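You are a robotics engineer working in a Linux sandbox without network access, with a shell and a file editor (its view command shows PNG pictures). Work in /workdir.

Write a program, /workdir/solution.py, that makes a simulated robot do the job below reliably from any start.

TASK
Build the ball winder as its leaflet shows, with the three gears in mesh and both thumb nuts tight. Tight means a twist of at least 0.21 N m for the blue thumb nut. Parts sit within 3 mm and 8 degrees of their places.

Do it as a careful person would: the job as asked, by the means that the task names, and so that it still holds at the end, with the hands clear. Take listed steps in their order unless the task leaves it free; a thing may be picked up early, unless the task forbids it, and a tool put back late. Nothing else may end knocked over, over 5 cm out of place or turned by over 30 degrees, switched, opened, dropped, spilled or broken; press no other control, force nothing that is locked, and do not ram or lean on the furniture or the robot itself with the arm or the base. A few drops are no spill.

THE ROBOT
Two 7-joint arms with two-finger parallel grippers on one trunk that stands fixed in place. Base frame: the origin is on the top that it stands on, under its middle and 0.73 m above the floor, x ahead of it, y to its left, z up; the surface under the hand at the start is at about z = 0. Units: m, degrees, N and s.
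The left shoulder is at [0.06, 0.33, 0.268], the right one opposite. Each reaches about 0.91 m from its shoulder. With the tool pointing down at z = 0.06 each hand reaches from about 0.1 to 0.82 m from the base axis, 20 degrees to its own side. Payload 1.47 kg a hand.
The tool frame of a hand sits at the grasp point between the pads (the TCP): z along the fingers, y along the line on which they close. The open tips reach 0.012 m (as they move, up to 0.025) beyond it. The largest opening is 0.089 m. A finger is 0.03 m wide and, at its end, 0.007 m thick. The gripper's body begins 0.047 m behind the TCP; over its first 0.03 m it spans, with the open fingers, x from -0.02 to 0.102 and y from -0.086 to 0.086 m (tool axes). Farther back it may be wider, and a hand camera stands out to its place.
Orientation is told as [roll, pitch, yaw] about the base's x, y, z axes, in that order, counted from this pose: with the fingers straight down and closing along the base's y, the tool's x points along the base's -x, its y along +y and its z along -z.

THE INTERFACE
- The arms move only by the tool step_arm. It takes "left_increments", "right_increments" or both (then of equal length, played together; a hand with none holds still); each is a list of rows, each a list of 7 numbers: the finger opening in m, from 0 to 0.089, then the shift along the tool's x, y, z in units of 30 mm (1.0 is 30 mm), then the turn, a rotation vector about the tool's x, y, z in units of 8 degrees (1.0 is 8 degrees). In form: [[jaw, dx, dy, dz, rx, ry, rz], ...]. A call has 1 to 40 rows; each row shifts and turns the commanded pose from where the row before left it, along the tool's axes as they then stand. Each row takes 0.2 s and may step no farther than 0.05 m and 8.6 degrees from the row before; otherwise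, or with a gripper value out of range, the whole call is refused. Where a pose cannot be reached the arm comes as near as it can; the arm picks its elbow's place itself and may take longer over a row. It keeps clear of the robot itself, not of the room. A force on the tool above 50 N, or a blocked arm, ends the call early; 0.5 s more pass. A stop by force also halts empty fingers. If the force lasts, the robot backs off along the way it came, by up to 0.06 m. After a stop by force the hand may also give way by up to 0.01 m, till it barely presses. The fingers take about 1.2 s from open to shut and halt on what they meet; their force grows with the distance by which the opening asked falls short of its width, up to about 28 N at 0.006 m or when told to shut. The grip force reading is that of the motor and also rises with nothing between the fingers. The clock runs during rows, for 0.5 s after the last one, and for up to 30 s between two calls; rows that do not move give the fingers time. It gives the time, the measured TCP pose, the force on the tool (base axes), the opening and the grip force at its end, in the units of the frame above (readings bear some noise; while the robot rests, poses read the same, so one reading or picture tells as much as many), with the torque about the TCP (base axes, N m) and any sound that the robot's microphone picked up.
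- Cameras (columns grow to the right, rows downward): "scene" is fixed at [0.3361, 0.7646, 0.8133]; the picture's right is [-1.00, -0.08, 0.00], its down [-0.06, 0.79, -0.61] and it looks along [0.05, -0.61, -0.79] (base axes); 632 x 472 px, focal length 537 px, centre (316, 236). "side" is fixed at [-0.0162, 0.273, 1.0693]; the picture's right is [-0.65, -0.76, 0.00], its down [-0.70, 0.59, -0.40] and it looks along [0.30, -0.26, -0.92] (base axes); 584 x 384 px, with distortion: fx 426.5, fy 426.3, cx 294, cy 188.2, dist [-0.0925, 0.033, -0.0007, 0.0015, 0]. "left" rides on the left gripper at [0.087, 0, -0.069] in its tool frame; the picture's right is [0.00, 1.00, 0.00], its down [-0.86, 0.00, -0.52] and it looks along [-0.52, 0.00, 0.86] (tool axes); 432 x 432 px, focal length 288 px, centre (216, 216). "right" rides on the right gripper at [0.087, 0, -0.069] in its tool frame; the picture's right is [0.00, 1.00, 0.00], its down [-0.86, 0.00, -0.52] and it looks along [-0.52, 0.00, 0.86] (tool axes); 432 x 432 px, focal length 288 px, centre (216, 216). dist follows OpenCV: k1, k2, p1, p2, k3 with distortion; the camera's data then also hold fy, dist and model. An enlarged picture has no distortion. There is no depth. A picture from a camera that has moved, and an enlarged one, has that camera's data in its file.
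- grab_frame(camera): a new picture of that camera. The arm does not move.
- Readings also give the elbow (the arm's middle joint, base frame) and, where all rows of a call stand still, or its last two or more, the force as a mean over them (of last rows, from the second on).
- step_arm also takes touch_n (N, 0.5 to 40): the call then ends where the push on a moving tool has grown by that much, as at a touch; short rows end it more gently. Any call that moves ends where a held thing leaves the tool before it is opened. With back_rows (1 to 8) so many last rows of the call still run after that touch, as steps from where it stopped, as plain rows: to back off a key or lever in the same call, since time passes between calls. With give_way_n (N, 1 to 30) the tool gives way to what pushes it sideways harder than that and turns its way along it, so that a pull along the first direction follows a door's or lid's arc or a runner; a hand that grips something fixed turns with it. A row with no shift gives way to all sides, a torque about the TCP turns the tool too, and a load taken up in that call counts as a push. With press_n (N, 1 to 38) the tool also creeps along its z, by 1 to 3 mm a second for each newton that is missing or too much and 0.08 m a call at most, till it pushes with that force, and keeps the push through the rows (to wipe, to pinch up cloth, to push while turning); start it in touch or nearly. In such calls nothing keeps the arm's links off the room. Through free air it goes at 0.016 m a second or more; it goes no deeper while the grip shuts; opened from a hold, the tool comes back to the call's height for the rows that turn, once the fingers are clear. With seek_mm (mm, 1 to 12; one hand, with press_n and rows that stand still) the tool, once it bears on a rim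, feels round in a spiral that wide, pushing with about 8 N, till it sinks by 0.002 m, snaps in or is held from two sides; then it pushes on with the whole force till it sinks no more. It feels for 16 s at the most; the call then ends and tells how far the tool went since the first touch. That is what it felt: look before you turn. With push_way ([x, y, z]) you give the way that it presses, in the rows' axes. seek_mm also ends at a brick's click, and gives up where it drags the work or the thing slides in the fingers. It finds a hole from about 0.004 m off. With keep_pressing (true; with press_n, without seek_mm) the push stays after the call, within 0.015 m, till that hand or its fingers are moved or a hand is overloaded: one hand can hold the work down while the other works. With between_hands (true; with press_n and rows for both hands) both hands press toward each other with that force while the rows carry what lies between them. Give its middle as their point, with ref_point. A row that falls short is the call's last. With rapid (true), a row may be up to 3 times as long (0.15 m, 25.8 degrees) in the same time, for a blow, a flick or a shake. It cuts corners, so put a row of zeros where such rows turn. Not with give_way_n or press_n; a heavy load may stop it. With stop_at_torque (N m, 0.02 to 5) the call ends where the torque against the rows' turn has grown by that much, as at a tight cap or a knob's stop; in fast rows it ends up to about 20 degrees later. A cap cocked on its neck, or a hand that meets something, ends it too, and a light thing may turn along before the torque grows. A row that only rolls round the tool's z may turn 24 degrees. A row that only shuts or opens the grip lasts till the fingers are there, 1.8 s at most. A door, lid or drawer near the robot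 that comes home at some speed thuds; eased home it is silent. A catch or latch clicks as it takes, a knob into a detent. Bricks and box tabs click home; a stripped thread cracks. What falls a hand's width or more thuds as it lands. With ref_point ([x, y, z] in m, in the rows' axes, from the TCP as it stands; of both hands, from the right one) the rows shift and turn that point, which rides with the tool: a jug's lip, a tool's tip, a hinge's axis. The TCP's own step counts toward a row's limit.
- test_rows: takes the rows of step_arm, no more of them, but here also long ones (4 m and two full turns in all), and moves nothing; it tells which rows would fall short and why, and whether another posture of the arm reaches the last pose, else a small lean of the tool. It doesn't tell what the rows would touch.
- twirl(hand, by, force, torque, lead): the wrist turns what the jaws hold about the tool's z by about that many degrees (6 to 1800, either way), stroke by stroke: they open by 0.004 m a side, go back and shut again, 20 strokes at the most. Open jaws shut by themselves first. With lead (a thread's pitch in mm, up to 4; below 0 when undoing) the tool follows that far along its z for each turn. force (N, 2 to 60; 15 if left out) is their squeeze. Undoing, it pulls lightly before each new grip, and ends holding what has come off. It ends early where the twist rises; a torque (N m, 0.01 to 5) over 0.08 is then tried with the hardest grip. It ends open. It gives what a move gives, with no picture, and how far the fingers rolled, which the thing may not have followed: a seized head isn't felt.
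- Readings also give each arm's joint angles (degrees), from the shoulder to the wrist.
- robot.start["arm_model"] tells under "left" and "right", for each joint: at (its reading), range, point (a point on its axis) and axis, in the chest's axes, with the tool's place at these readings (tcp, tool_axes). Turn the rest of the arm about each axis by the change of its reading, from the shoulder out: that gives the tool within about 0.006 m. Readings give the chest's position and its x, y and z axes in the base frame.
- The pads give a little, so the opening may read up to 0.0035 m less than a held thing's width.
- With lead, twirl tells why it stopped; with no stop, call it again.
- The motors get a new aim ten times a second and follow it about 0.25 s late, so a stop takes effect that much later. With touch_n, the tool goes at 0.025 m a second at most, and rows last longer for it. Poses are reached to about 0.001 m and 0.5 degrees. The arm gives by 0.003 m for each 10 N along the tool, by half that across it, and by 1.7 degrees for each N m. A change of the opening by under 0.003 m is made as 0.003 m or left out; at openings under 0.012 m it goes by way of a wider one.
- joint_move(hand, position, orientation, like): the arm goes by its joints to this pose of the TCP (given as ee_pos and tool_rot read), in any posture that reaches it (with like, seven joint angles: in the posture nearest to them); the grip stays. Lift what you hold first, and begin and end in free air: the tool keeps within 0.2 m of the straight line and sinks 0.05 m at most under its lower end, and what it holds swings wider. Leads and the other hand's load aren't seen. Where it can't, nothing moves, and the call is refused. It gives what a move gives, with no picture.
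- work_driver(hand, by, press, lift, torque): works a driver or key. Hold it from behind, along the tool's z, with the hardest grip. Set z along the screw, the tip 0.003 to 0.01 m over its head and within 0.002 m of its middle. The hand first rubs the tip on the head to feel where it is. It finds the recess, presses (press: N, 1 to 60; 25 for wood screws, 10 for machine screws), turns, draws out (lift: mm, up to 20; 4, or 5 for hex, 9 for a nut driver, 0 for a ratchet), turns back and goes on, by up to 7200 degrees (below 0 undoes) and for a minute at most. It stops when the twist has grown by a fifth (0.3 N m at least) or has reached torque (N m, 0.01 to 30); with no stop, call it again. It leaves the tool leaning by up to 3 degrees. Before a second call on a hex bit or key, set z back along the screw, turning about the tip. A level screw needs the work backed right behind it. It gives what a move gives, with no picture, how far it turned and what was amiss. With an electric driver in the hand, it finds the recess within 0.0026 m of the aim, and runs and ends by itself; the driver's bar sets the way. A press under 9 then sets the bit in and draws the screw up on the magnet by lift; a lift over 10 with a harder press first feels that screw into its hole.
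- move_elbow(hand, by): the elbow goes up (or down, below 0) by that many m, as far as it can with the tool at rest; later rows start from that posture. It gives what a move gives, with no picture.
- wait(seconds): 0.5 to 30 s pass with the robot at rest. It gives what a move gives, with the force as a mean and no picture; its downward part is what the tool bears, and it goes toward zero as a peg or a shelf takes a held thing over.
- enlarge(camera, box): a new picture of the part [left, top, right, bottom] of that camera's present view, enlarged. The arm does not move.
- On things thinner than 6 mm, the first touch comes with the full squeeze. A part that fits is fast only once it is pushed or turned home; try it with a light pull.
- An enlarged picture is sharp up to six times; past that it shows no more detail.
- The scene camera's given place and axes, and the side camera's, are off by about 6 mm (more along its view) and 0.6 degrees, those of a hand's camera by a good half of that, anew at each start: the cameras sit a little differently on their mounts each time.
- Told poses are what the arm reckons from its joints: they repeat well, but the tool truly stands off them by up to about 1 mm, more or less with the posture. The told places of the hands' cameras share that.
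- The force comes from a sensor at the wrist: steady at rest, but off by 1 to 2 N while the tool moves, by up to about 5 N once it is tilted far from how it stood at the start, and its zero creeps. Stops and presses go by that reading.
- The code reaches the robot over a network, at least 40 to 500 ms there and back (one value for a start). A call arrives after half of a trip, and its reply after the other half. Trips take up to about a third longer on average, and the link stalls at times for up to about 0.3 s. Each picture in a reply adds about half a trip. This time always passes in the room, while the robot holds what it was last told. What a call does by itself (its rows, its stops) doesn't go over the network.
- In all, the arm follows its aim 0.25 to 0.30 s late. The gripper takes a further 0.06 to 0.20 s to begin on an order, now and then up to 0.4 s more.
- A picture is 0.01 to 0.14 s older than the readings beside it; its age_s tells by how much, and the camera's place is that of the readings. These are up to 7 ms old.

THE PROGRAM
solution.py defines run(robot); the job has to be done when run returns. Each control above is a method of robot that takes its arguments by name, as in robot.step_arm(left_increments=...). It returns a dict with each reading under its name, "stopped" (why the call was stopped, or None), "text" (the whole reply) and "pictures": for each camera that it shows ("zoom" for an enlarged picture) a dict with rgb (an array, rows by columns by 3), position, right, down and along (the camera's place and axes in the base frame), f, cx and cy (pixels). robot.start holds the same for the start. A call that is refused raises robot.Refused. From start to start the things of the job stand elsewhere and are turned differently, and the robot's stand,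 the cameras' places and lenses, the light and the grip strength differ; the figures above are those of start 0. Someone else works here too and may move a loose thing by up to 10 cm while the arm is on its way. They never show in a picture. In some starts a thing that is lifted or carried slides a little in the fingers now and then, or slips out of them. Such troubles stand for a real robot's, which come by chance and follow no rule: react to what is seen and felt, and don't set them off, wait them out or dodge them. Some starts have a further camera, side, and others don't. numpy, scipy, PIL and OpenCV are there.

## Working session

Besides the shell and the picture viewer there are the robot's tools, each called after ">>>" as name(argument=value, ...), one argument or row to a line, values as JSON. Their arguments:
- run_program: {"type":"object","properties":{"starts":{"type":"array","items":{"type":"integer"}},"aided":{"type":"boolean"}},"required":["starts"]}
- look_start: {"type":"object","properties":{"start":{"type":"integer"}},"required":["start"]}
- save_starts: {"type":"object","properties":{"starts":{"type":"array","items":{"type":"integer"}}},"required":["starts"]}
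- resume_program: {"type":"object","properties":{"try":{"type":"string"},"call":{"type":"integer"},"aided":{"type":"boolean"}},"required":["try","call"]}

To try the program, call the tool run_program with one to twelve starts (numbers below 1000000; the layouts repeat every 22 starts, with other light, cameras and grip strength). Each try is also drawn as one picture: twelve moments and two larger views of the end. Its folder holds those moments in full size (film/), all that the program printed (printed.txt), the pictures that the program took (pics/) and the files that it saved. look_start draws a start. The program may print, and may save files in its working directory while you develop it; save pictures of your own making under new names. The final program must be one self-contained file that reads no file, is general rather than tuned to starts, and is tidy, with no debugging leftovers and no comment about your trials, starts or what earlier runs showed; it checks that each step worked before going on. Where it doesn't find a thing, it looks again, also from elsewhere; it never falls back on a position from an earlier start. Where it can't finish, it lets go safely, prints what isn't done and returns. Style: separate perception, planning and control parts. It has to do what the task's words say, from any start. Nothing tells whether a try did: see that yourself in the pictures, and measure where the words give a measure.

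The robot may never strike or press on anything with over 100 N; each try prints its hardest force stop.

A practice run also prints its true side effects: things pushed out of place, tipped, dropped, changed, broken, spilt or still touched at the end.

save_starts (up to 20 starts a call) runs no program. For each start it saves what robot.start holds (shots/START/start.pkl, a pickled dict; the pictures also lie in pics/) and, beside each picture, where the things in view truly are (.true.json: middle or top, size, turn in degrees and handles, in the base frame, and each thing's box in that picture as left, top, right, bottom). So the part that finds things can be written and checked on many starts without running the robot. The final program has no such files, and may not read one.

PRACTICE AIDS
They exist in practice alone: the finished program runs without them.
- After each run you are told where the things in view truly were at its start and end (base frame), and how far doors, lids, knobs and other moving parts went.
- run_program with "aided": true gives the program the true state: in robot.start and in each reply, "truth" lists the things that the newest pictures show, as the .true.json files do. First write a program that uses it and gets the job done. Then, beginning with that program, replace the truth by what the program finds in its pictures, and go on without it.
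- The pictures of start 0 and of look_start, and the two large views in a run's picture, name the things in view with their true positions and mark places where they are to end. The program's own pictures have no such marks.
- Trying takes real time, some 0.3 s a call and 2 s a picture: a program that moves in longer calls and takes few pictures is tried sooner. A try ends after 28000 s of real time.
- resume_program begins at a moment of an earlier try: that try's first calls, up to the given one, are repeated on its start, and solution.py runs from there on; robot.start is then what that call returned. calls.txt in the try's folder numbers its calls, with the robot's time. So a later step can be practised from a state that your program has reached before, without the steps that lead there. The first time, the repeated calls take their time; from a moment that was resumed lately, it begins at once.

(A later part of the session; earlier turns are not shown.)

```bash
cd /workdir/dev/src; cat 54_route.py 56_grips.py 58_seats.py
```

```text
CENTRE_POLE = ((-250, 70), (-45, 45), (0, 900))


class Space:
    """Where one arm may go, with the other arm standing as it does."""
    TRAVEL_GAP = 14 * MM
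    LINK_GAP = 12 * MM
    MOST_BEND = 159         # of the elbow

    def __init__(self, arm, blocks, other_arm, other_joints, barred=()):
        self.arm, self.barred = arm, barred
        others = [Block(make_pose(centre), (0, 0, 0), False, radius) for centre, radius
                  in zip(other_arm.balls(other_joints)[0], BALL_RADII + 8 * MM)]
        columns = [drum(r, 0, top, *a.shoulder[:2] / MM)
                   for a in (arm, other_arm) for r, top in ((74, 22), (68, 270))]
        self.obstacles = Obstacles([*blocks, slab(*CENTRE_POLE), *others, *columns[2:], *columns[:2]])

    def bars(self, tool):
        """Whether the tool has come to grief at much the same pose."""
        return any(distance(tool[:3, 3], pose[:3, 3]) < 12 * MM
                   and np.linalg.norm(tool[:3, :3] - pose[:3, :3]) < 0.5 for pose in self.barred)

    def link_gaps(self, joints):
        """The least gap of the arm's links to anything, for many postures."""
        balls = self.arm.balls(joints)
        links = BALL_LINKS < 6
        gaps = self.obstacles.distances(balls[:, links].reshape(-1, 3))
        gaps = gaps.reshape(len(balls), links.sum(), -1) - BALL_RADII[links, None]
        gaps[:, BALL_LINKS[links] < 2, -2:] = 1
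        i, j = BALL_PAIRS
        own = np.linalg.norm(balls[:, i] - balls[:, j], axis=2) - BALL_RADII[i] - BALL_RADII[j]
        return np.minimum(gaps.min((1, 2)), own.min(1) + 8 * MM)

    def postures(self, tool, near=None, step=2.0):
        """Clear postures for a tool pose with their costs, the most comfortable first."""
        joints = self.arm.postures(tool, step)
        joints = joints[joints[:, 3] < self.MOST_BEND]
        if len(joints) == 0:
            return joints, np.zeros(0)
        gaps = self.link_gaps(joints)
        joints, gaps = joints[gaps > self.LINK_GAP], gaps[gaps > self.LINK_GAP]
        elbows = self.arm.links(joints)[1]
        cost = (np.maximum(0, 1 - self.arm.slack(joints) / 22) ** 2 * 3
                + np.maximum(0, 1 - gaps / (50 * MM)) ** 2 * 3
                + np.maximum(0, 1 - np.abs(joints[:, 5]) / 25) ** 2
                + np.maximum(0, 1 - joints[:, 3] / 50) ** 2 * 3
                + np.maximum(0, (joints[:, 3] - 146) / 7) ** 2
                + np.maximum(0, (np.abs(joints[:, 4]) - 75) / 35) ** 2
                + np.maximum(0, 0.5 - elbows[:, 2]) * 2
                + (joints[:, 2] / 150) ** 2 + (joints[:, 4] / 150) ** 2)
        if near is not None:
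            cost = cost + np.linalg.norm(joints - near, axis=1) / 150
        order = np.argsort(cost)
        return joints[order], cost[order]

    def follow(self, joints, tools, checked=0):
        """Postures that carry on smoothly from these joints through the poses, or None."""
        path = [joints]
        for tool in tools:
            options = self.arm.postures(tool, step=1.0)
            if len(options) == 0:
                return None
            change = np.linalg.norm(options - path[-1], axis=1)
            if change.min() > 60:
                return None
            path.append(options[change.argmin()])
        path = np.array(path[checked:])
        if self.link_gaps(path).min() < self.LINK_GAP or self.arm.slack(path).min() < 4:
            return None
        return path

    def sight_gap(self, joints, eye, target, size):
        """By how much the view of a thing of this radius misses everything else."""
        shares = np.linspace(0.1, 1 - size / distance(eye, target), 16)
        points = eye + shares[:, None] * (target - eye)
        links = BALL_LINKS < 5
        own = np.linalg.norm(points[:, None] - self.arm.balls(joints)[0, links], axis=2) - BALL_RADII[links]
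        gaps = np.minimum(self.obstacles.distances(points).min(1), own.min(1))
        return float((gaps - size * shares).min())

    def passable(self, start, end, cloud, gap, link_gap):
        count = int(np.abs(end - start).max() / 2.5) + 2
        joints = start + np.linspace(0, 1, count)[:, None] * (end - start)
        return (self.link_gaps(joints).min() >= link_gap
                and self.obstacles.clearance(cloud, self.arm.tools(joints), gap) >= gap)

    def route(self, start, end, cloud, tries=400):
        """Postures to pass through, joint by joint in straight lines, or None."""
        if self.obstacles.clearance(cloud, self.arm.tools(start)) < 0:
            free = self._way_out(start, cloud)
            rest = free is not None and self.route(free, end, cloud, tries)
            return [free] + rest if rest else None
        ends = np.array([start, end])
        gap = min(self.TRAVEL_GAP, 0.8 * self.obstacles.clearance(cloud, self.arm.tools(ends)))
        link_gap = min(self.LINK_GAP, self.link_gaps(ends).min() - 2 * MM)
        if gap < 0:
            return None

        def passable(a, b):
            return self.passable(a, b, cloud, gap, link_gap)

        if passable(start, end):
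            return [end]
        for rise in (0.04, 0.08, 0.13, 0.2):
            raised = [self.follow(q, [shifted(self.arm.tools(q)[0], rise * k * EZ) for k in (0.5, 1)])
                      for q in ends]
            if raised[0] is not None and raised[1] is not None:
                path = [start, raised[0][-1], raised[1][-1], end]
                if all(passable(a, b) for a, b in zip(path, path[1:])):
                    return self._shortened(path, passable)
        path = self._grow_trees(start, end, passable, tries)
        return path and self._shortened(path, passable)

    def _way_out(self, joints, cloud):
        """The nearest posture with some room round the hand, for a hand that starts without."""
        for reach, way in itertools.product((0.02, 0.04, 0.07), (EZ, EY, -EY, EX, -EX)):
            path = self.follow(joints, [shifted(self.arm.tools(joints)[0], reach * way)], checked=1)
            if path is not None and self.obstacles.clearance(cloud, self.arm.tools(path[-1])) > 8 * MM:
                return path[-1]
        return None

    def _grow_trees(self, start, end, passable, tries):
        random = np.random.default_rng(0)
        trees = [[(start, None)], [(end, None)]]

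        def extend(tree, goal, reach):
            node = min(tree, key=lambda n: distance(n[0], goal))
            step = goal - node[0]
            joints = node[0] + step * min(1, reach / max(np.linalg.norm(step), 1e-9))
            if passable(node[0], joints):
                tree.append((joints, node))
                return tree[-1]
            return None

        def branch(node):
            return [] if node is None else [node[0]] + branch(node[1])

        for attempt in range(tries):
            blend = start + random.random() * (end - start)
            goal = blend + random.normal(0, 20 + attempt / 8, 7)
            goal = np.clip(goal, self.arm.limits[:, 0] + 5, self.arm.limits[:, 1] - 5)
            side = attempt % 2
            grown = extend(trees[side], goal, 45)
            met = grown and extend(trees[1 - side], grown[0], 1e6)
            if met:
                path = branch(grown)[::-1] + branch(met)[1:]
                return path[::-1] if side else path
        return None

    @staticmethod
    def _shortened(path, passable):
        short, i = [], 0
        while i < len(path) - 1:
            i = next((j for j in range(len(path) - 1, i + 1, -1) if passable(path[i], path[j])), i + 1)
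            short.append(path[i])
        return short


SAFE_LEVEL = 0.16       # the hands and their loads travel above this
JAW_PLAY = 10 * MM      # how much wider than a part the fingers stand as they come and go
MOST_LEAN = 66.0        # how far the fingers may lean from straight down at a part
NEVER = float("inf")


def jaw_cloud(opening):
    return hand_cloud(int(round(opening / MM)))


@functools.cache
def part_points(kind):
    return surface_points(kind.shape.solids, 5 * MM)


def loaded_cloud(kind, in_hand, width):
    return Cloud(np.vstack([jaw_cloud(width).fine, apply(in_hand, part_points(kind))]))


def centred(in_hand):
    """A part's pose in the tool's frame, with its axis put midway between the pads."""
    axis = in_hand[:3, 2]
    return make_pose(in_hand[:3, 3] * [1, 0, 1], swing(axis, axis * [1, 0, 1]) @ in_hand[:3, :3])


@dataclass
class Grip:
    """A way to hold a part: the tool's pose in the part's frame, and the turns about z that suit it."""
    tool: np.ndarray
    width: float
    azimuths: list
    cost: float

    def at(self, azimuth):
        return make_pose(matrix=turn(EZ, azimuth)) @ self.tool


def pad_contact(in_part, hold):
    """How many mm of the part's axis, within a hold, lie between the pads."""
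    axis = apply(inverse(in_part), np.outer(np.arange(hold.bottom, hold.top, 0.5), EZ) * MM)
    depth = tip_reach(hold.width * MM) - axis[:, 2]
    return 0.5 * np.sum((np.abs(axis[:, 0]) < 14 * MM) & (depth > 0) & (depth < 39 * MM))


def tool_poses_on(hold, pitch, inset):
    """Tool poses, in the part's frame, that lay the pads across a hold at this pitch to its axis.

    The axis passes the pads' leading corner at the inset or, with none, runs through their middle line.
    """
    if abs(pitch) > 90:
        upended = turned(np.eye(4), turn(EY, 180), (hold.bottom + hold.top) / 2 * MM * EZ)
        return [upended @ tool for tool in tool_poses_on(hold, wrap(pitch + 180), inset)]
    matrix = tool_down(0, pitch)
    corner = np.array([np.sign(-matrix[2, 0]) * 16 * MM, 0, tip_reach((hold.width - 3) * MM)])
    crossing = corner - inset * MM * np.sign(corner) if inset else (corner[2] - 8 * MM) * EZ
    return [make_pose([-matrix[0] @ crossing, 0, lowest * MM - matrix[2] @ corner], matrix)
            for lowest in np.arange(hold.bottom + 1.5 - 10 * (abs(pitch) > 70), hold.top - 4, 4)]


@functools.cache
def grips_for(kind, pitch):
    """The best few grips on a kind of part with the fingers at this pitch to its axis."""
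    own, grips = Obstacles(kind.blocks), []
    for hold, inset in itertools.product(kind.holds, (0, 7, 5, 3.5) if 20 < abs(pitch) < 160 else [0]):
        width, found = hold.width * MM, []
        for tool in tool_poses_on(hold, pitch, inset):
            length = pad_contact(tool, hold)
            cost = min(abs(pitch) / 40, 2) ** 1.5 + 3 * max(0, 1 - length / 18) ** 2 + (inset and 2 / inset)
            grip = Grip(tool, width, [], cost + hold.cost)
            if length >= min(6, 0.6 * (hold.top - hold.bottom)):
                for azimuth in hold.azimuths if kind.period else hold.azimuths[:1]:
                    if min(own.clearance(jaw_cloud(width + play), grip.at(azimuth), 3 * MM)
                           for play in (4 * MM, JAW_PLAY)) > 0.9 * MM:
                        grip.azimuths += [azimuth] if kind.period else hold.azimuths
            found += [grip] * bool(grip.azimuths)
        grips += sorted(found, key=lambda g: g.cost)[:2 if inset else 3]
    return grips


def grips_between(kind, tilt, new_tilt, steepest=180):
    """The grips that can take a part from one tilt to another, the firmest and most upright first."""
    pitches = [pitch for pitch in range(-165, 181, 15) if abs(pitch) <= steepest
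               and max(abs(abs(pitch) - tilt), abs(abs(pitch) - new_tilt)) < MOST_LEAN]
    return sorted((grip for pitch in pitches for grip in grips_for(kind, pitch)), key=lambda g: g.cost)


def between(poses, step=10 * MM):
    """The poses along straight lines through some poses of one orientation."""
    line = [poses[0]]
    for a, b in zip(poses, poses[1:]):
        count = int(distance(a[:3, 3], b[:3, 3]) / step) + 1
        line += [shifted(a, (b - a)[:3, 3] * k / count) for k in range(1, count + 1)]
    return line


def aloft(space, tool, cloud):
    """The pose above this one from which a hand can travel."""
    tool = shifted(tool, max(0, SAFE_LEVEL - apply(tool, cloud.coarse)[:, 2].min()) * EZ)
    for _ in range(8):
        if space.obstacles.clearance(cloud, tool) >= 18 * MM:
            break
        tool = shifted(tool, 15 * MM * EZ)
    return tool


@dataclass
class Visit:
    """How a hand comes down to where it grips or lets go, and how it leaves."""
    posture: np.ndarray     # at the start of the way in
    high: np.ndarray
    near: np.ndarray
    contact: np.ndarray
    part_pose: np.ndarray


class Site:
    """Where a part is taken up or set down; it may have any of several poses there.

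    With the part the hand comes or goes along the lift, and without it along its fingers.
    """

    def __init__(self, space, kind, poses, lift, taking):
        self.space, self.kind, self.poses, self.lift, self.taking = space, kind, poses, lift, taking
        self._costs = {}

    def _cost(self, tool, width):
        key = (width, *np.round(tool[:3, :3].ravel() * 7), *np.round(tool[:3, 3] / (2 * MM)))
        if key not in self._costs:
            self._costs[key] = NEVER
            lean, obstacles = angle_between(tool[:3, 2], -EZ), self.space.obstacles
            if lean < MOST_LEAN and not self.space.bars(tool) and min(obstacles.clearance(jaw_cloud(opening), tool, 2 * MM)
                                 for opening in (width - MM, width + JAW_PLAY)) > 0.9 * MM:
                gap = obstacles.clearance(jaw_cloud(width + JAW_PLAY), shifted(tool, 9 * MM * EZ), 10 * MM)
                self._costs[key] = (min(self.space.postures(tool, step=5)[1], default=NEVER)
                                    + 3 * (1 - gap / (10 * MM)) ** 2 + (lean / 50) ** 2)
        return self._costs[key]

    def ranked(self, in_part, width):
        costs = [self._cost(pose @ in_part, width) for pose in self.poses]
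        return [(costs[i], self.poses[i]) for i in np.argsort(costs) if costs[i] < NEVER]

    def estimate(self, in_part, width):
        return min((cost for cost, _ in self.ranked(in_part, width)), default=NEVER)

    def visit(self, in_part, width):
        """The easiest clear way in and out, or None."""
        visits = (self._visit(pose, in_part, width) for _, pose in self.ranked(in_part, width)[:6])
        return next(filter(None, visits), None)

    def _visit(self, pose, in_part, width):
        space, contact = self.space, pose @ in_part
        empty, loaded = jaw_cloud(width + JAW_PLAY), loaded_cloud(self.kind, inverse(in_part), width)
        withdrawn, lifted = withdrawal(self.kind, pose, contact, width), shifted(contact, self.lift)
        empty_way = [contact, withdrawn, aloft(space, withdrawn, empty)]
        loaded_way = [contact, lifted, aloft(space, lifted, loaded)]
        own = Obstacles([block.at(pose) for block in self.kind.blocks])
        checks = ((space.obstacles, empty, empty_way), (own, empty, empty_way),
                  (space.obstacles, jaw_cloud(width), loaded_way[:2]), (space.obstacles, loaded, loaded_way[1:]))
        if any(things.clearance(cloud, between(way), 2 * MM) < 0.8 * MM for things, cloud, way in checks):
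            return None
        way_in, way_out = (empty_way, loaded_way) if self.taking else (loaded_way, empty_way)
        for joints in space.postures(contact)[0][:40:4]:
            path = space.follow(joints, between(way_in, 40 * MM)[1:])
            if path is not None and space.follow(joints, between(way_out, 40 * MM)[1:]) is not None:
                return Visit(path[-1], way_in[2], way_in[1], contact, pose)
        return None


def withdrawal(kind, pose, contact, width):
    """The tool drawn back along its fingers till their tips are clear of a part."""
    points = apply(inverse(contact) @ pose, part_points(kind))
    ahead = points[np.abs(points[:, 0]) < 22 * MM, 2].min()
    return contact @ make_pose(-np.clip(tip_reach(width) + 10 * MM - ahead, 20 * MM, 75 * MM) * EZ)


@dataclass
class Seat:
    """Where a part goes: poses that are all as good, and how far above them it meets its pin or hole."""
    poses: list
    entry: float
    axis: np.ndarray

    @property
    def tilt(self):
        return angle_between(self.poses[0][:3, 2], EZ)

    def site(self, space, kind):
        return Site(space, kind, self.poses, self.axis * (self.entry + 12 * MM), False)


def resting_seat(kind, spot, tilt, toward=0.0):
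    """A seat on bare ground, with the part's axis tilted this much toward a heading."""
    poses = []
    for spin in range(0, 360, 90 if tilt and kind.period and not kind.teeth else 15):
        matrix = turn(EZ, toward) @ turn(EY, tilt) @ turn(EZ, spin)
        offset = np.append((matrix @ kind.shape.middle)[:2], (kind.shape.corners @ matrix[2]).min())
        poses.append(make_pose(spot - offset, matrix))
    return Seat(poses, 15 * MM, EZ)


def resting_seats(kind, spots, tilt):
    return [resting_seat(kind, spot, tilt, toward)
            for spot in spots for toward in (range(0, 360, 45) if tilt else [0])]


def free_spots(bench, part, count=3):
    """Places on the mat with room to set a part down and take it up again, the best first."""
    grid = np.array(list(itertools.product(np.arange(-0.1, 0.15, 0.02), np.arange(-0.36, 0.37, 0.02), [0])))
    spots = apply(bench.base, grid) * [1, 1, 0] + MAT_LEVEL * EZ
    things = Obstacles(bench.blocks(part)[len(GROUND_BLOCKS):])
    room = np.min([things.distances(spots + height * EZ).min(1) for height in (0.01, 0.05, 0.1)], axis=0)
    merit = (np.minimum(room, 0.05 + part.kind.shape.reach) - 0.08 * np.abs(spots[:, 0] - 0.36)
             - 0.04 * np.linalg.norm(spots - part.middle, axis=1))
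    merit[room < part.kind.shape.reach + 8 * MM] = -NEVER
    chosen = []
    while len(chosen) < count and merit.max() > -NEVER:
        chosen.append(spots[merit.argmax()])
        merit[np.linalg.norm(spots - chosen[-1], axis=1) < 0.09] = -NEVER
    return chosen


@dataclass
class Transfer:
    """A part, the hand and grip that take it, and the seat that they take it to."""
    part: Part
    hand: str
    in_part: np.ndarray
    width: float
    pick: Visit
    seat: Seat
    cost: float


class Errand:
    """Plans the moves of one part from where it lies, given each hand's space."""

    def __init__(self, spaces, part):
        self.spaces, self.part = spaces, part
        self.picks = {hand: Site(space, part.kind, [part.pose], 30 * MM * EZ, True) for hand, space in spaces.items()}

    def to(self, seat, steepest=180):
        """The best transfer straight to a seat, or None."""
        kind, best = self.part.kind, None
        places = {hand: seat.site(space, kind) for hand, space in self.spaces.items()}
        for grip in grips_between(kind, self.part.tilt, seat.tilt, steepest):
            if best and best.cost < grip.cost + 3:
                break
            options = []
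            for (hand, pick), azimuth in itertools.product(self.picks.items(), grip.azimuths):
                cost = pick.estimate(grip.at(azimuth), grip.width)
                if cost < NEVER:
                    cost += grip.cost + places[hand].estimate(grip.at(azimuth), grip.width)
                    options.append((cost, hand, azimuth))
            for cost, hand, azimuth in sorted(options)[:5]:
                if cost >= (best.cost if best else NEVER):
                    break
                visit = self.picks[hand].visit(grip.at(azimuth), grip.width)
                if visit and places[hand].visit(grip.at(azimuth), grip.width):
                    best = Transfer(self.part, hand, grip.at(azimuth), grip.width, visit, seat, cost)
        return best

    def to_stand(self, spots):
        """A transfer that stands the part upright at one of the spots, or None."""
        seats = resting_seats(self.part.kind, spots, 0) if self.part.kind.stands else []
        return next(filter(None, map(self.to, seats)), None)

    def by_way_of(self, spots, seat, steepest):
        """The first transfer of a way to a seat that leads over one of the spots, or None."""
        kind, transfer = self.part.kind, self.to_stand(spots)
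        for rest in resting_seats(kind, spots, kind.lies) if kind.lies and not transfer else ():
            transfer = self.to(rest)
            if transfer:
                onward = Errand(self.spaces, Part(kind, rest.poses[0]))
                if onward.to(seat, steepest) or onward.to_stand(spots):
                    return transfer
                transfer = None
        return transfer


def camera_over(target, reach, yaw, tilt):
    """The tool's pose with its camera this far from a target, tilted this much from straight down."""
    matrix = tool_down(yaw, 31.2 - tilt)
    camera = make_pose(matrix=matrix) @ CAMERA_IN_TOOL
    return make_pose(target - reach * camera[:3, 2] - camera[:3, 3], matrix)


def viewpoints(space, joints, cloud, target, size, seen_from=()):
    """Postures at travelling height that show a target well from a new side, the best first."""
    options = []
    for tilt, yaw in itertools.product((15, 32, 48), range(-180, 180, 30)):
        tools = (camera_over(target, reach, yaw, tilt) for reach in np.arange(0.18, 0.5, 0.015))
        tool = next((t for t in tools if apply(t, cloud.coarse)[:, 2].min() > SAFE_LEVEL), None)
        if tool is not None and space.obstacles.clearance(cloud, tool) > 15 * MM:
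            postures, costs = space.postures(tool, joints, step=5)
            if len(postures):
                eye = (tool @ CAMERA_IN_TOOL)[:3, 3]
                hidden = max(0, -space.sight_gap(postures[0], eye, target, size)) / (3 * MM)
                alike = sum(max(0, 55 - angle_between(eye - target, other - target)) / 10 for other in seen_from)
                options.append((costs[0] + abs(tilt - 36) / 20 + hidden + alike, postures[0]))
    return [posture for _, posture in sorted(options, key=lambda option: option[0])]


def on_base(x, y, z, spin=0.0):
    return make_pose(np.array([x, y, z]) * MM, turn(EZ, spin))


def look_alikes(kind, pose):
    """The pose with every turn about its axis that looks the same."""
    return [spun(pose, a) for a in np.arange(0, 359, kind.period or 15)]


def meshing(kind, pose, partner):
    """The pose turned as little as it takes for this gear's gap to face the partner's tooth."""
    toward = heading(pose[:3, 3] - partner.pose[:3, 3])
    phase = (toward - heading(partner.pose[:3, 0])) * partner.kind.teeth / 360
    wanted = toward + 180 - (0.5 - phase) * 360 / kind.teeth
    return spun(pose, wrap(wanted - heading(pose[:3, 0]), 360 / kind.teeth))


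@dataclass
class Step:
    """One part of the leaflet: where it sits on the base or, if it has one, on its host."""
    title: str
    kind: Kind
    pose: np.ndarray
    entry: float            # mm above its seat at which it meets its pin or hole
    host: Kind = None
    partner: Kind = None    # the gear that it meshes with
    fall: float = 0.0       # mm above its seat at which it is let go, where the fingers have no room

    def seat(self, bench):
        host = self.host and bench.of_kind(self.host, "fitted")[0]
        pose = (host.pose if host else bench.base) @ self.pose
        if self.partner:
            pose = meshing(self.kind, pose, bench.of_kind(self.partner, "fitted")[0])
        if self.kind is HEAD:
            pose = min((spun(pose, a) for a in SQUARE), key=lambda p: p[:3, 0] @ bench.base[:3, 1])
        pose = pose @ make_pose(self.fall * MM * EZ)
        return Seat(look_alikes(self.kind, pose), (self.entry - self.fall) * MM, pose[:3, 2])


STEPS = [
    Step("bush on the spool axle", BUSH, on_base(*SPOOL_AXLE[:2], 0), SPOOL_AXLE[2]),
    Step("bush on the idler axle", BUSH, on_base(*IDLER_AXLE[:2], 0), IDLER_AXLE[2]),
    Step("bush on the crank axle", BUSH, on_base(*CRANK_AXLE[:2], 0), CRANK_AXLE[2]),
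    Step("crank gear", CRANK_GEAR, on_base(*CRANK_AXLE[:2], 4, -90), 42.4),
    Step("idler gear", IDLER, on_base(*IDLER_AXLE[:2], 4), 42.4, partner=CRANK_GEAR),
    Step("spool gear", SPOOL_GEAR, on_base(*SPOOL_AXLE[:2], 4), 26, partner=IDLER),
    Step("washer on the idler axle", WASHER, on_base(*IDLER_AXLE[:2], 30), 16.4, fall=2),
    Step("washer on the crank axle", WASHER, on_base(*CRANK_AXLE[:2], 30), 16.4, fall=2),
    Step("thumb nut on the idler axle", NUT, on_base(*IDLER_AXLE[:2], 33), 13.4),
    Step("thumb nut on the crank axle", NUT, on_base(*CRANK_AXLE[:2], 33), 13.4),
    Step("crank grip", CRANK_GRIP, PIN_ON_CRANK, 40, host=CRANK_GEAR),
    Step("spool head", HEAD, on_base(0, 0, 12), 15.7, host=SPOOL_GEAR),
    Step("spool disc", DISC, PIN_ON_HEAD, 57.7, host=HEAD),
    Step("winding spool", SPOOL, PIN_ON_HEAD @ on_base(0, 0, 19.6), 38.1, host=HEAD),
    Step("inner tension post", POST, on_base(*POST_HOLES[1], -15), 15),
    Step("outer tension post", POST, on_base(*POST_HOLES[0], -15), 15),
    Step("yarn guide", GUIDE, on_base(*GUIDE_HOLE, -15, 90), 15),
]
```

```bash
cd /workdir/dev/src; cat 70_hand.py 72_look.py 74_handle.py 80_job.py
```

```text
# =============================================================================
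# CONTROL
# =============================================================================

OPEN, SHUT = 0.089, 0.0
ROW_SECONDS = 0.2
FIXTURES = [(Shape([lathe((0, 66), (14, 66), count=16), lathe((0, 52), (270, 52), count=16)], spacing=0.05),
             make_pose([0.06, side * 0.33, 0])) for side in (1, -1)]
FIXTURES.append((Shape([box(*CENTRE_POLE)], spacing=0.2), np.eye(4)))


class Trouble(Exception):
    """A step did not go as planned."""


class Refusal(Trouble):
    """The robot would not carry out a call."""


class Dropped(Trouble):
    """A part left the fingers."""

    def __init__(self, part, place):
        super().__init__(f"the {part.kind.name} slipped from the fingers")
        self.part, self.place = part, place


@dataclass
class Load:
    """A part between the fingers, with its pose in the tool's frame."""
    part: Part
    in_hand: np.ndarray
    width: float


class Rig:
    """The robot with its latest readings, and the bench that it works at."""

    def __init__(self, robot):
        self.robot, self.readings = robot, dict(robot.start)
        self.bench = Bench()
        trace('start', {}, robot.start); CALLS[0] = 0  #DBG
        self.hands = {name: Hand(self, name) for name in HANDS}

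    def call(self, control, **arguments):
        try:
            reply = getattr(self.robot, control)(**arguments)
        except self.robot.Refused as refusal:
            trace('refused', arguments, dict(text=str(refusal))); CALLS[0] -= 1; note('REFUSED', control, refusal)  #DBG
            raise Refusal(f"{control} refused: {refusal}") from refusal
        if "left_ee_pos" in reply:
            self.readings = reply
        trace(control, arguments, reply)  #DBG
        return reply


class Hand:
    """One arm with its gripper and camera."""

    def __init__(self, rig, name):
        self.rig, self.name, self.bench = rig, name, rig.bench
        start = rig.robot.start
        self.arm = Arm(start["arm_model"][name], np.array(start["chest position"]))
        self.side = np.sign(self.arm.shoulder[1])
        self.optics = Optics()
        self.jaw, self.load = OPEN, None
        self.aim, self.steady = self.tool, True     # the commanded pose, and whether the arm has come to rest

    def reading(self, key):
        return np.array(self.rig.readings[f"{self.name}_{key}"], float)

    @property
    def other(self):
        return next(hand for hand in self.rig.hands.values() if hand is not self)

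    @property
    def tool(self):
        matrix = Rotation.from_euler("xyz", self.reading("tool_rot"), degrees=True).as_matrix()
        return make_pose(self.reading("ee_pos"), matrix @ TOOL_DOWN)

    @property
    def joints(self):
        return self.reading("joint angles")

    @property
    def opening(self):
        return float(self.reading("opening"))

    @property
    def force(self):
        return self.reading("contact_force")

    @property
    def cloud(self):
        load = self.load
        return loaded_cloud(load.part.kind, load.in_hand, load.width) if load else jaw_cloud(self.opening)

    def parking(self):
        """The posture in which this arm waits, out of the other's way."""
        tool = make_pose([0.3, 0.38 * self.side, 0.38], tool_down(0, 10))
        return self.airspace().postures(tool)[0][0]

    def space(self, *without):
        """Where this hand may work once the other arm is parked."""
        return Space(self.arm, self.bench.blocks(*without), self.other.arm, self.other.parking)

    def airspace(self):
        """Where this hand may travel: above all that could stand on the bench."""
        level = SAFE_LEVEL - (25 if self.bench.parts else 8) * MM
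        blanket = slab((-1000, 1000), (-1000, 1000), (-200, level / MM))
        return Space(self.arm, self.bench.blocks() + [blanket], self.other.arm, self.other.joints)

    # ---- moves

    def move(self, control, aim, **arguments):
        """Call a control that moves this hand toward an aim.  Returns why it was stopped, if it was."""
        stopped = self.rig.call(control, **arguments)["stopped"]
        self.steady = False
        self.aim = self.tool if stopped or aim is None else aim
        if self.load and self.jaw == SHUT and self.opening < self.load.width - 6 * MM:
            part, self.load = self.load.part, None
            raise Dropped(part, apply(self.tool, [0, 0, 0.02]))
        return stopped

    def step(self, poses, **options):
        """One row of step_arm to each of the poses."""
        rows = []
        for before, after in zip([self.aim, *poses], poses):
            change = inverse(before) @ after
            rows.append([float(v) for v in (self.jaw, *change[:3, 3] / 0.03, *np.degrees(rotvec(change[:3, :3])) / 8)])
        return self.move("step_arm", poses[-1], **{f"{self.name}_increments": rows}, **options)

    def line_to(self, goal, speed, turn_speed=30.0):
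        """A pose for each row of a straight move, at these speeds per second."""
        shift, spin = (goal - self.aim)[:3, 3], rotvec(goal[:3, :3] @ self.aim[:3, :3].T)
        seconds = max(np.linalg.norm(shift) / speed, np.degrees(np.linalg.norm(spin)) / turn_speed)
        count = int(np.clip(np.ceil(seconds / ROW_SECONDS), 1, 40))
        return [make_pose(self.aim[:3, 3] + share * shift, rotation(share * spin) @ self.aim[:3, :3])
                for share in np.arange(1, count + 1) / count]

    def miss(self, goal):
        """How far the tool is from a pose, counting a turn by what it does 3 cm away."""
        change = inverse(self.tool) @ goal
        return float(np.linalg.norm(change[:3, 3]) + 0.03 * np.linalg.norm(rotvec(change[:3, :3])))

    def glide(self, goal, speed=0.1, within=1.8 * MM):
        """Go straight to a pose through free air."""
        for _ in range(2):
            stopped = self.step(self.line_to(goal, speed))
            if stopped:
                raise Trouble(f"the {self.name} hand was stopped: {stopped}")
            if self.miss(goal) > within:
                self.come_to_rest()
            if self.miss(goal) <= within:
                return
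            note('MISS', mm((self.tool - goal)[:3, 3]))  #DBG
            self.aim = self.tool
        if self.miss(goal) > within + 2 * MM:
            raise Trouble(f"the {self.name} hand falls short of its goal")

    def feel(self, direction, steps, touch):
        """Go along a direction, a row for each step, till the push grows by touch newtons."""
        start, direction = self.aim, unit(direction)
        stopped = self.step([shifted(start, way * direction) for way in np.cumsum(steps)], touch_n=touch)
        if stopped and "row's line" in stopped:
            self.aim = shifted(start, direction * ((self.tool - start)[:3, 3] @ direction))
        return stopped

    def press(self, direction, force, **options):
        """Push along a direction with so many newtons."""
        way = (self.aim[:3, :3].T @ direction).tolist()
        stopped = self.step([self.aim] * 5, press_n=force, push_way=way, **options)
        self.aim = self.tool
        return stopped

    def set_jaw(self, opening):
        self.jaw = min(opening, OPEN)
        self.step([self.aim])

    def hop(self, joints):
        tool = self.arm.tools(joints)[0]
        angles = Rotation.from_matrix(tool[:3, :3] @ TOOL_DOWN).as_euler("xyz", degrees=True)
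        return self.move("joint_move", tool, hand=self.name, position=tool[:3, 3].tolist(),
                         orientation=angles.tolist(), like=joints.tolist())

    def sweep(self, goal, most=60.0):
        """Go to a posture along a straight line of the joints, in hops of so many degrees at most."""
        start = self.joints
        count = int(np.abs(goal - start).max() / most) + 1
        for share in np.arange(1, count + 1) / count:
            try:
                stopped = self.hop(start + share * (goal - start))
            except Refusal:
                if most < 20:
                    raise
                return self.sweep(goal, most / 2)
            if stopped:
                raise Trouble(f"the {self.name} arm was stopped: {stopped}")
            if np.abs(self.joints - start - share * (goal - start)).max() > 10: note('POSTURE', np.round(start + share * (goal - start)), np.round(self.joints))  #DBG

    def rise(self):
        """Go straight up to travelling height."""
        high = aloft(self.space(), self.aim, self.cloud)
        if self.miss(high) > 5 * MM:
            self.glide(high, within=10 * MM)

    def travel(self, posture):
        if np.abs(posture - self.joints).max() > 1:
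            path = self.airspace().route(self.joints, posture, self.cloud)
            if path is None:
                raise Trouble(f"no way for the {self.name} arm")
            for waypoint in path:
                self.sweep(waypoint)

    def park(self):
        if np.abs(self.parking - self.joints).max() > 8:
            self.travel(self.parking)

    # ---- pictures

    def screens(self):
        """The robot's own pieces that may stand before this hand's camera."""
        screens = [(finger_shape(int(self.opening / MM)), self.tool)] + FIXTURES
        for hand, links in ((self, BALL_LINKS < 5), (self.other, BALL_LINKS < 7)):
            screens += [(ball_shape(int(radius / MM)), make_pose(centre))
                        for centre, radius in zip(hand.arm.balls(hand.joints)[0, links], BALL_RADII[links])]
        return screens

    def come_to_rest(self):
        if not self.steady:
            self.rig.call("wait", seconds=0.6)
            self.steady = True

    def picture(self):
        self.come_to_rest()
        reply = self.rig.call("grab_frame", camera=self.name)
        return View(reply["pictures"][self.name], self.optics, self.screens())

    def close_up(self, points, margin=8 * MM):
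        """An enlarged picture that takes in these points and a margin round them."""
        self.come_to_rest()
        local = apply(inverse(self.tool @ CAMERA_IN_TOOL @ self.optics.mount_error), points)
        pixels = 216 + 288 * local[:, :2] / np.maximum(local[:, 2:], 0.01)
        low, high = np.clip(pixels.min(0), 0, 432), np.clip(pixels.max(0), 0, 432)
        side = int(max((high - low).max() + 2 * 288 * margin / max(local[:, 2].mean(), 0.01), 72))
        if side > 380:
            return self.picture()
        left, top = (int(v) for v in np.clip((low + high - side) / 2, 0, 432 - side))
        reply = self.rig.call("enlarge", camera=self.name, box=[left, top, left + side, top + side])
        return View(reply["pictures"]["zoom"], self.optics, self.screens())


BASE_VIEWS = ((0.27, 0, 0), (0.26, -60, 35), (0.26, 60, 35), (0.27, 0, 50))     # reach, yaw, tilt
SURVEY_VIEWS = ([(-0.055, y, 0) for y in (0.09, 0.27, 0.44)]                    # x and y from the base, tilt
                + [(0.155, y, 18) for y in (0.44, 0.27, 0.09)])


def try_travel(hand, postures):
    """Go to the first of some postures that can be reached.  Returns whether one could."""
    for posture in postures:
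        try:
            hand.travel(posture)
            return True
        except Trouble as trouble:
            note('try_travel', trouble)  #DBG
            if hand.load:
                raise
    return False


def look_from(hand, tool):
    space = hand.airspace()
    return (space.obstacles.clearance(hand.cloud, tool) > 2 * MM
            and try_travel(hand, space.postures(tool, hand.joints)[0][:20:8]))


def find_bearings(hand):
    """Find the base, and calibrate the hand's camera on it.  Returns the pictures taken."""
    optics = hand.optics
    for x, y in ((0.36, 0.1), (0.33, -0.05), (0.4, 0.3), (0.45, 0.0)):
        if not look_from(hand, camera_over([x, y * hand.side, 0], 0.45, 0, 0)):
            continue
        views = [hand.picture()]
        optics.base = find_base(views[0])
        if optics.base is None:
            continue
        if hand.bench.base is None:
            hand.bench.base = optics.base
        features = apply(optics.base, np.array([(*POST_HOLES[0], 0), (*GUIDE_HOLE, 0), IDLER_AXLE, SPOOL_AXLE]) * MM)
        for reach, yaw, tilt in BASE_VIEWS:
            if look_from(hand, camera_over(apply(optics.base, [0.005, -0.01, 0.011]), reach, yaw * hand.side, tilt)):
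                views += [hand.picture(), hand.close_up(features, 20 * MM)]
        if len(views) >= 7 and calibrate(optics, views):
            note('calibrated', hand.name, fmt(optics.base), fmt(optics.mount_error)); keep_optics(hand.rig)  #DBG
            return [view.renewed() for view in views if view.f == views[0].f]
    raise Trouble(f"the {hand.name} camera does not find the base")


def survey(hand, shift=(0.0, 0.0)):
    """Pictures of this hand's half of the bench."""
    views = []
    for x, y, tilt in SURVEY_VIEWS:
        target = hand.optics.base[:3, 3] * [1, 1, 0] + [x + shift[0], (y + shift[1]) * hand.side, 0]
        if look_from(hand, camera_over(target, 0.33, 0, tilt)):
            views.append(hand.picture())
    return views


def look_around(hand, target, size, count, views=(), without=(), close=True):
    """Add pictures of a place from new sides."""
    views = list(views)
    for _ in range(count):
        postures = viewpoints(hand.space(*without), hand.joints, hand.cloud, target, size, [v.eye for v in views])
        if try_travel(hand, postures[:3]):
            views.append(hand.close_up(target[None], size + 8 * MM) if close else hand.picture())
    return views


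def outline_of(part):
    return apply(part.pose, part.kind.shape.corners)


def stood_flat(hand, kind, pose):
    """The pose made exactly upright on the ground, or None if it does not stand so."""
    ground = ground_level(hand.bench.base, pose[:3, 3]) + hand.optics.base[2, 3] - BOARD_LEVEL
    level = min((ground + perch * MM for perch in kind.perches), key=lambda z: abs(z - pose[2, 3]))
    if angle_between(pose[:3, 2], EZ) > 3 or abs(level - pose[2, 3]) > 2 * MM:
        return None
    upright = turned(pose, swing(pose[:3, 2], EZ), apply(pose, kind.shape.middle))
    return shifted(upright, (level - upright[2, 3]) * EZ)


def remeasure(hand, part, views):
    """Fit a loose part anew, as the last of the views shows it.  Returns whether it is where it was thought."""
    kind, screens = part.kind, hand.bench.screens(part)
    flat = stood_flat(hand, kind, part.pose) is not None
    found = settle(kind, part.pose, views, screens, spread(3, 0.5, 3, 6) if flat else spread(2, 1.5, 3, 4))
    note('remeasure', kind.name, len(views), 'score %.2f support %.2f' % (found.score, found.support), fmt(part.pose), '->', fmt(found.pose))  #DBG
    if found.score < FAIR_SCORE or found.support < 0.5:
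        show(views[-1], [(kind.shape, found.pose)], 'unsure ' + kind.name, screens)  #DBG
        return False
    upright = stood_flat(hand, kind, found.pose)
    doubt = spread(1, 0.01, 0.01, 2) if upright is not None else spread(0.5, 0.5, 0.7, 1)
    part.pose = settle(kind, found.pose if upright is None else upright, views[-1:], screens, doubt, 1).pose
    note('   final', fmt(part.pose))  #DBG
    show(views[-1], [part.piece], 'loose ' + kind.name, screens)  #DBG
    return True


def study(hand, part, views):
    """Measure a loose part from several sides.  Returns whether it was seen."""
    kind, screens = part.kind, hand.bench.screens(part)
    views = look_around(hand, part.middle, kind.shape.reach, 3 - len(views), views, [part])
    found = settle(kind, part.pose, views, screens, spread(4, 4, 8, 10))
    if found.score < 0.6 and len(views) > 1:
        found = max(found, locate(kind, part.middle, 12 * MM, views, screens), key=lambda s: s.score)
    note('study', kind.name, len(views), 'score %.2f support %.2f' % (found.score, found.support), fmt(part.pose), '->', fmt(found.pose))  #DBG
    for i, v in enumerate(views): show(v, [(kind.shape, found.pose)], 'study%d %s' % (i, kind.name), screens)  #DBG
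    if found.score > FAIR_SCORE and found.support > 0.45:
        part.pose, part.views = found.pose, views
        return True
    return False


def measure_load(hand):
    """Find how the part now sits in the fingers.  Returns how far it has slid since it was gripped."""
    load, kind = hand.load, hand.load.part.kind
    view = hand.close_up(apply(hand.tool @ load.in_hand, kind.shape.corners), 6 * MM)
    tool = view.tool
    pads = tool @ make_pose([0, 0, tip_reach(load.width) - 8 * MM])
    doubt = np.array([1 * MM, 1 * MM, 2 * MM, *np.radians([0.7, 3, 1.5 if kind.period else 0.3])])
    fit = Fit(kind.shape, tool @ load.in_hand, [view], doubt, frame=pads, wobble=0)
    fit.search(spread(2, 3, 0, 0)).refine(1, 1, 0.7, 0.5, 0.3)
    note('in hand', kind.name, 'support %.2f' % fit.support, mm(fit.values[:3]), np.round(np.degrees(fit.values[3:6]), 2), 'sd', mm(fit.errors[:3]), np.round(np.degrees(fit.errors[3:6]), 2))  #DBG
    show(view, [(kind.shape, fit.pose)], 'held ' + kind.name)  #DBG
    if fit.support > 0.4:
        load.in_hand = inverse(tool) @ fit.pose


def sight_seat(hand, seat):
    """How a seat seems shifted from where the hand now stands."""
    bench, load = hand.bench, hand.load
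    view = hand.picture()
    screens = [(load.part.kind.shape, hand.tool @ load.in_hand)]
    screens += [part.piece for part in bench.parts if part.state == "loose"]
    riders = [part.piece for part in bench.parts if part.state == "fitted"]
    fit = Fit(BASE_SHAPE, bench.base, [view], spread(1, 0.7, 0.01, 0.1), screens, riders=riders, wobble=0,
              frame=seat.poses[0] @ make_pose(matrix=seat.poses[0][:3, :3].T))
    fit.refine(2, 1.5, 1, 0.7, 0.5)
    note('sight', 'support %.2f' % fit.support, mm(fit.values[:3]), 'sd', mm(fit.errors[:3]))  #DBG
    show(view, [(s, fit.motion @ p) for s, p in fit.pieces], 'sight', screens + fit.pieces)  #DBG
    return fit.motion if fit.support > 0.3 else np.eye(4)


def check_seated(hand, part):
    """Look at a part that has been set in, and note how it is turned.  Returns whether it sits right."""
    kind, screens = part.kind, hand.bench.screens(part)
    view = hand.close_up(outline_of(part))
    found = settle(kind, part.pose, [view], screens, spread(1, 1, 1.5, 5), 1.5)
    note('seated', kind.name, 'score %.2f support %.2f' % (found.score, found.support), fmt(inverse(part.pose) @ found.pose))  #DBG
    show(view, [(kind.shape, found.pose)], 'seated ' + kind.name, screens)  #DBG
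    off = inverse(part.pose) @ found.pose
    if found.support < 0.35 or np.linalg.norm(off[:3, 3]) > 2.5 * MM or angle_between(off[:3, 2], EZ) > 5:
        return False
    part.pose = spun(part.pose, heading(off[:3, 0]) * bool(kind.period))
    return True


def paces(*stretches):
    """Row lengths for stretches of (length, longest row), at most 40 in all."""
    steps = []
    for length, pace in stretches:
        if length > 0.05 * MM:
            count = int(np.ceil(length / pace))
            steps += [length / count] * count
    return steps[:40]


def take(hand, part, transfer):
    """From the high pose of a transfer: close in on a part, grip it and lift it."""
    bench, kind, visit = hand.bench, part.kind, transfer.pick
    hand.glide(visit.near)
    remeasure(hand, part, part.views + [hand.close_up(outline_of(part))])
    contact = part.pose @ transfer.in_part
    hand.glide(contact @ inverse(visit.contact) @ visit.near)
    way = (contact - hand.aim)[:3, 3]
    length = np.linalg.norm(way)
    hand.feel(way, paces((length, 4 * MM)), 6)
    if hand.miss(contact) > 2.5 * MM:
        hand.glide(visit.near)
        raise Trouble(f"the fingers met something at the {kind.name}")
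    hand.set_jaw(SHUT)
    in_hand = inverse(hand.tool) @ part.pose
    note('gripped', kind.name, 'opening %.1f of %.1f' % (hand.opening / MM, transfer.width / MM), fmt(in_hand))  #DBG
    if not -4.5 * MM < hand.opening - transfer.width < 2 * MM:
        hand.set_jaw(transfer.width + JAW_PLAY)
        hand.glide(visit.near)
        raise Trouble(f"the fingers did not close on the {kind.name}")
    if len(kind.perches) > 1 or kind.perches[0]:
        bench.perches.append(slab((-9, 9), (-9, 9), (-8, 0)).at(part.pose))
    part.state, hand.load = "held", Load(part, in_hand, transfer.width)
    hand.glide(shifted(hand.aim, 30 * MM * EZ), 0.06)
    measure_load(hand)
    hand.rise()


def height_over(hand, pose, axis):
    return float(((hand.tool @ hand.load.in_hand)[:3, 3] - pose[:3, 3]) @ axis)


def bring_over(hand, seat):
    """Carry the load to just above its seat and line it up.  Returns the pose that it is to have."""
    load, kind = hand.load, hand.load.part.kind
    visit = seat.site(hand.space(), kind).visit(inverse(centred(load.in_hand)), load.width)
    if visit is None:
        raise Trouble(f"no way to set the {kind.name} in as it is held")
    hand.travel(visit.posture)
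    hand.glide(visit.near)
    measure_load(hand)
    goal = sight_seat(hand, seat) @ visit.part_pose
    if not kind.period:
        held = hand.tool @ load.in_hand
        goal = make_pose(goal[:3, 3], swing(held[:3, 2], goal[:3, 2]) @ held[:3, :3])
    return goal


def slide_on(hand, goal, seat, stop_short=0.0):
    """Set the load on its pin or into its hole and slide it home.  Returns the height left."""
    axis = seat.axis
    hand.glide(shifted(goal, (seat.entry + 3 * MM) * axis) @ inverse(hand.load.in_hand), 0.04)
    note('lined up', fmt(inverse(goal) @ hand.tool @ hand.load.in_hand), 'F', hand.force)  #DBG
    rest = hand.force
    shaft = max(0, seat.entry - 7 * MM)
    hand.feel(-axis, paces((min(6 * MM, seat.entry), 1 * MM), (shaft, 3 * MM), (6 * MM - stop_short, 1 * MM)), 6)
    note('slid', fmt(inverse(goal) @ hand.tool @ hand.load.in_hand), 'dF', hand.force - rest, hand.rig.readings['stopped'])  #DBG
    if height_over(hand, goal, axis) > 1.5 * MM + stop_short and hand.load.part.kind is not NUT:
        hand.press(-axis, 8, seek_mm=2)
        note('sought', fmt(inverse(goal) @ hand.tool @ hand.load.in_hand), 'dF', hand.force - rest, hand.rig.readings['stopped'])  #DBG
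    return height_over(hand, goal, axis)


def let_go(hand, pose):
    """Open the fingers, with the part at this pose, and draw them back and up."""
    load, tool = hand.load, hand.aim
    hand.set_jaw(load.width + JAW_PLAY)
    hand.load, load.part.pose = None, pose
    hand.glide(withdrawal(load.part.kind, pose, tool, load.width), 0.06)


def screw_down(hand, goal, seat):
    for _ in range(3):
        hand.jaw = hand.load.width + 8 * MM
        stopped = hand.move("twirl", None, hand=hand.name, by=1800, lead=1.25, torque=0.3)
        note('twirl', fmt(inverse(goal) @ hand.tool @ hand.load.in_hand), stopped)  #DBG
        if stopped:
            break


# =============================================================================
# JOB
# =============================================================================

class Job:
    def __init__(self, robot):
        self.rig = Rig(robot)
        self.bench, self.hands = self.rig.bench, self.rig.hands

    def get_ready(self):
        for hand in self.hands.values():
            hand.park()
        views = []
        for hand in self.hands.values():
            views += find_bearings(hand) + survey(hand)
            hand.park()
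        self.bench.base = hand.optics.base
        self.bench.take_stock(views)
        for kind, s, al in LOG: note('stock', kind.name, '%.2f' % s.score, fmt(s.pose), al)  #DBG

    def plan(self, part, seat):
        spaces = {name: hand.space(part) for name, hand in self.hands.items()}
        grips = grips_for(part.kind)
        if part.kind is NUT:
            grips = [g for g in grips if g.tool[2, 2] < -0.999]
        return plan_transfer(spaces, part, seat, grips)

    def fetch(self, step):
        seat = step.seat(self.bench)
        plans = [(self.plan(part, seat), part) for part in self.bench.of_kind(step.kind, "loose")]
        transfer, part = min(plans, key=lambda plan: plan[0].cost if plan[0] else NEVER)
        for _ in range(3):
            if transfer is None:
                raise Trouble(f"no way to take the {step.kind.name}")
            hand = self.hands[transfer.hand]
            note('plan', step.title, hand.name, 'cost %.1f' % transfer.cost, fmt(transfer.in_part))  #DBG
            hand.other.park()
            hand.travel(transfer.pick.posture)
            hand.set_jaw(transfer.width + JAW_PLAY)
            views = [hand.close_up(outline_of(part))]
            if remeasure(hand, part, part.views + views) and (part.views or part.tilt < 0.1):
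                part.views += views
                take(hand, part, transfer)
                return hand, part
            if not study(hand, part, views):
                raise Trouble(f"the {step.kind.name} is not where it was")
            transfer = self.plan(part, seat)

    def carry_out(self, step):
        note('=====', step.title)  #DBG
        hand, part = self.fetch(step)
        seat = step.seat(self.bench)
        goal = bring_over(hand, seat)
        left = slide_on(hand, goal, seat, 2 * MM * (step.kind is WASHER))
        if step.kind is NUT:
            screw_down(hand, goal, seat)
        elif left > 4.5 * MM:
            note(f"the {step.kind.name} stopped {left / MM:.1f} mm short")
        nominal = min(seat.poses, key=lambda pose: np.linalg.norm(pose - goal))
        let_go(hand, nominal)
        part.state = "fitted"
        hand.rise()
        check_seated(hand, part)


def run(robot):
    job = Job(robot)
    job.get_ready()
    for step in STEPS:
        try:
            job.carry_out(step)
        except Trouble as trouble:
            print(f"Not done: {step.title}: {trouble}")
            return
```

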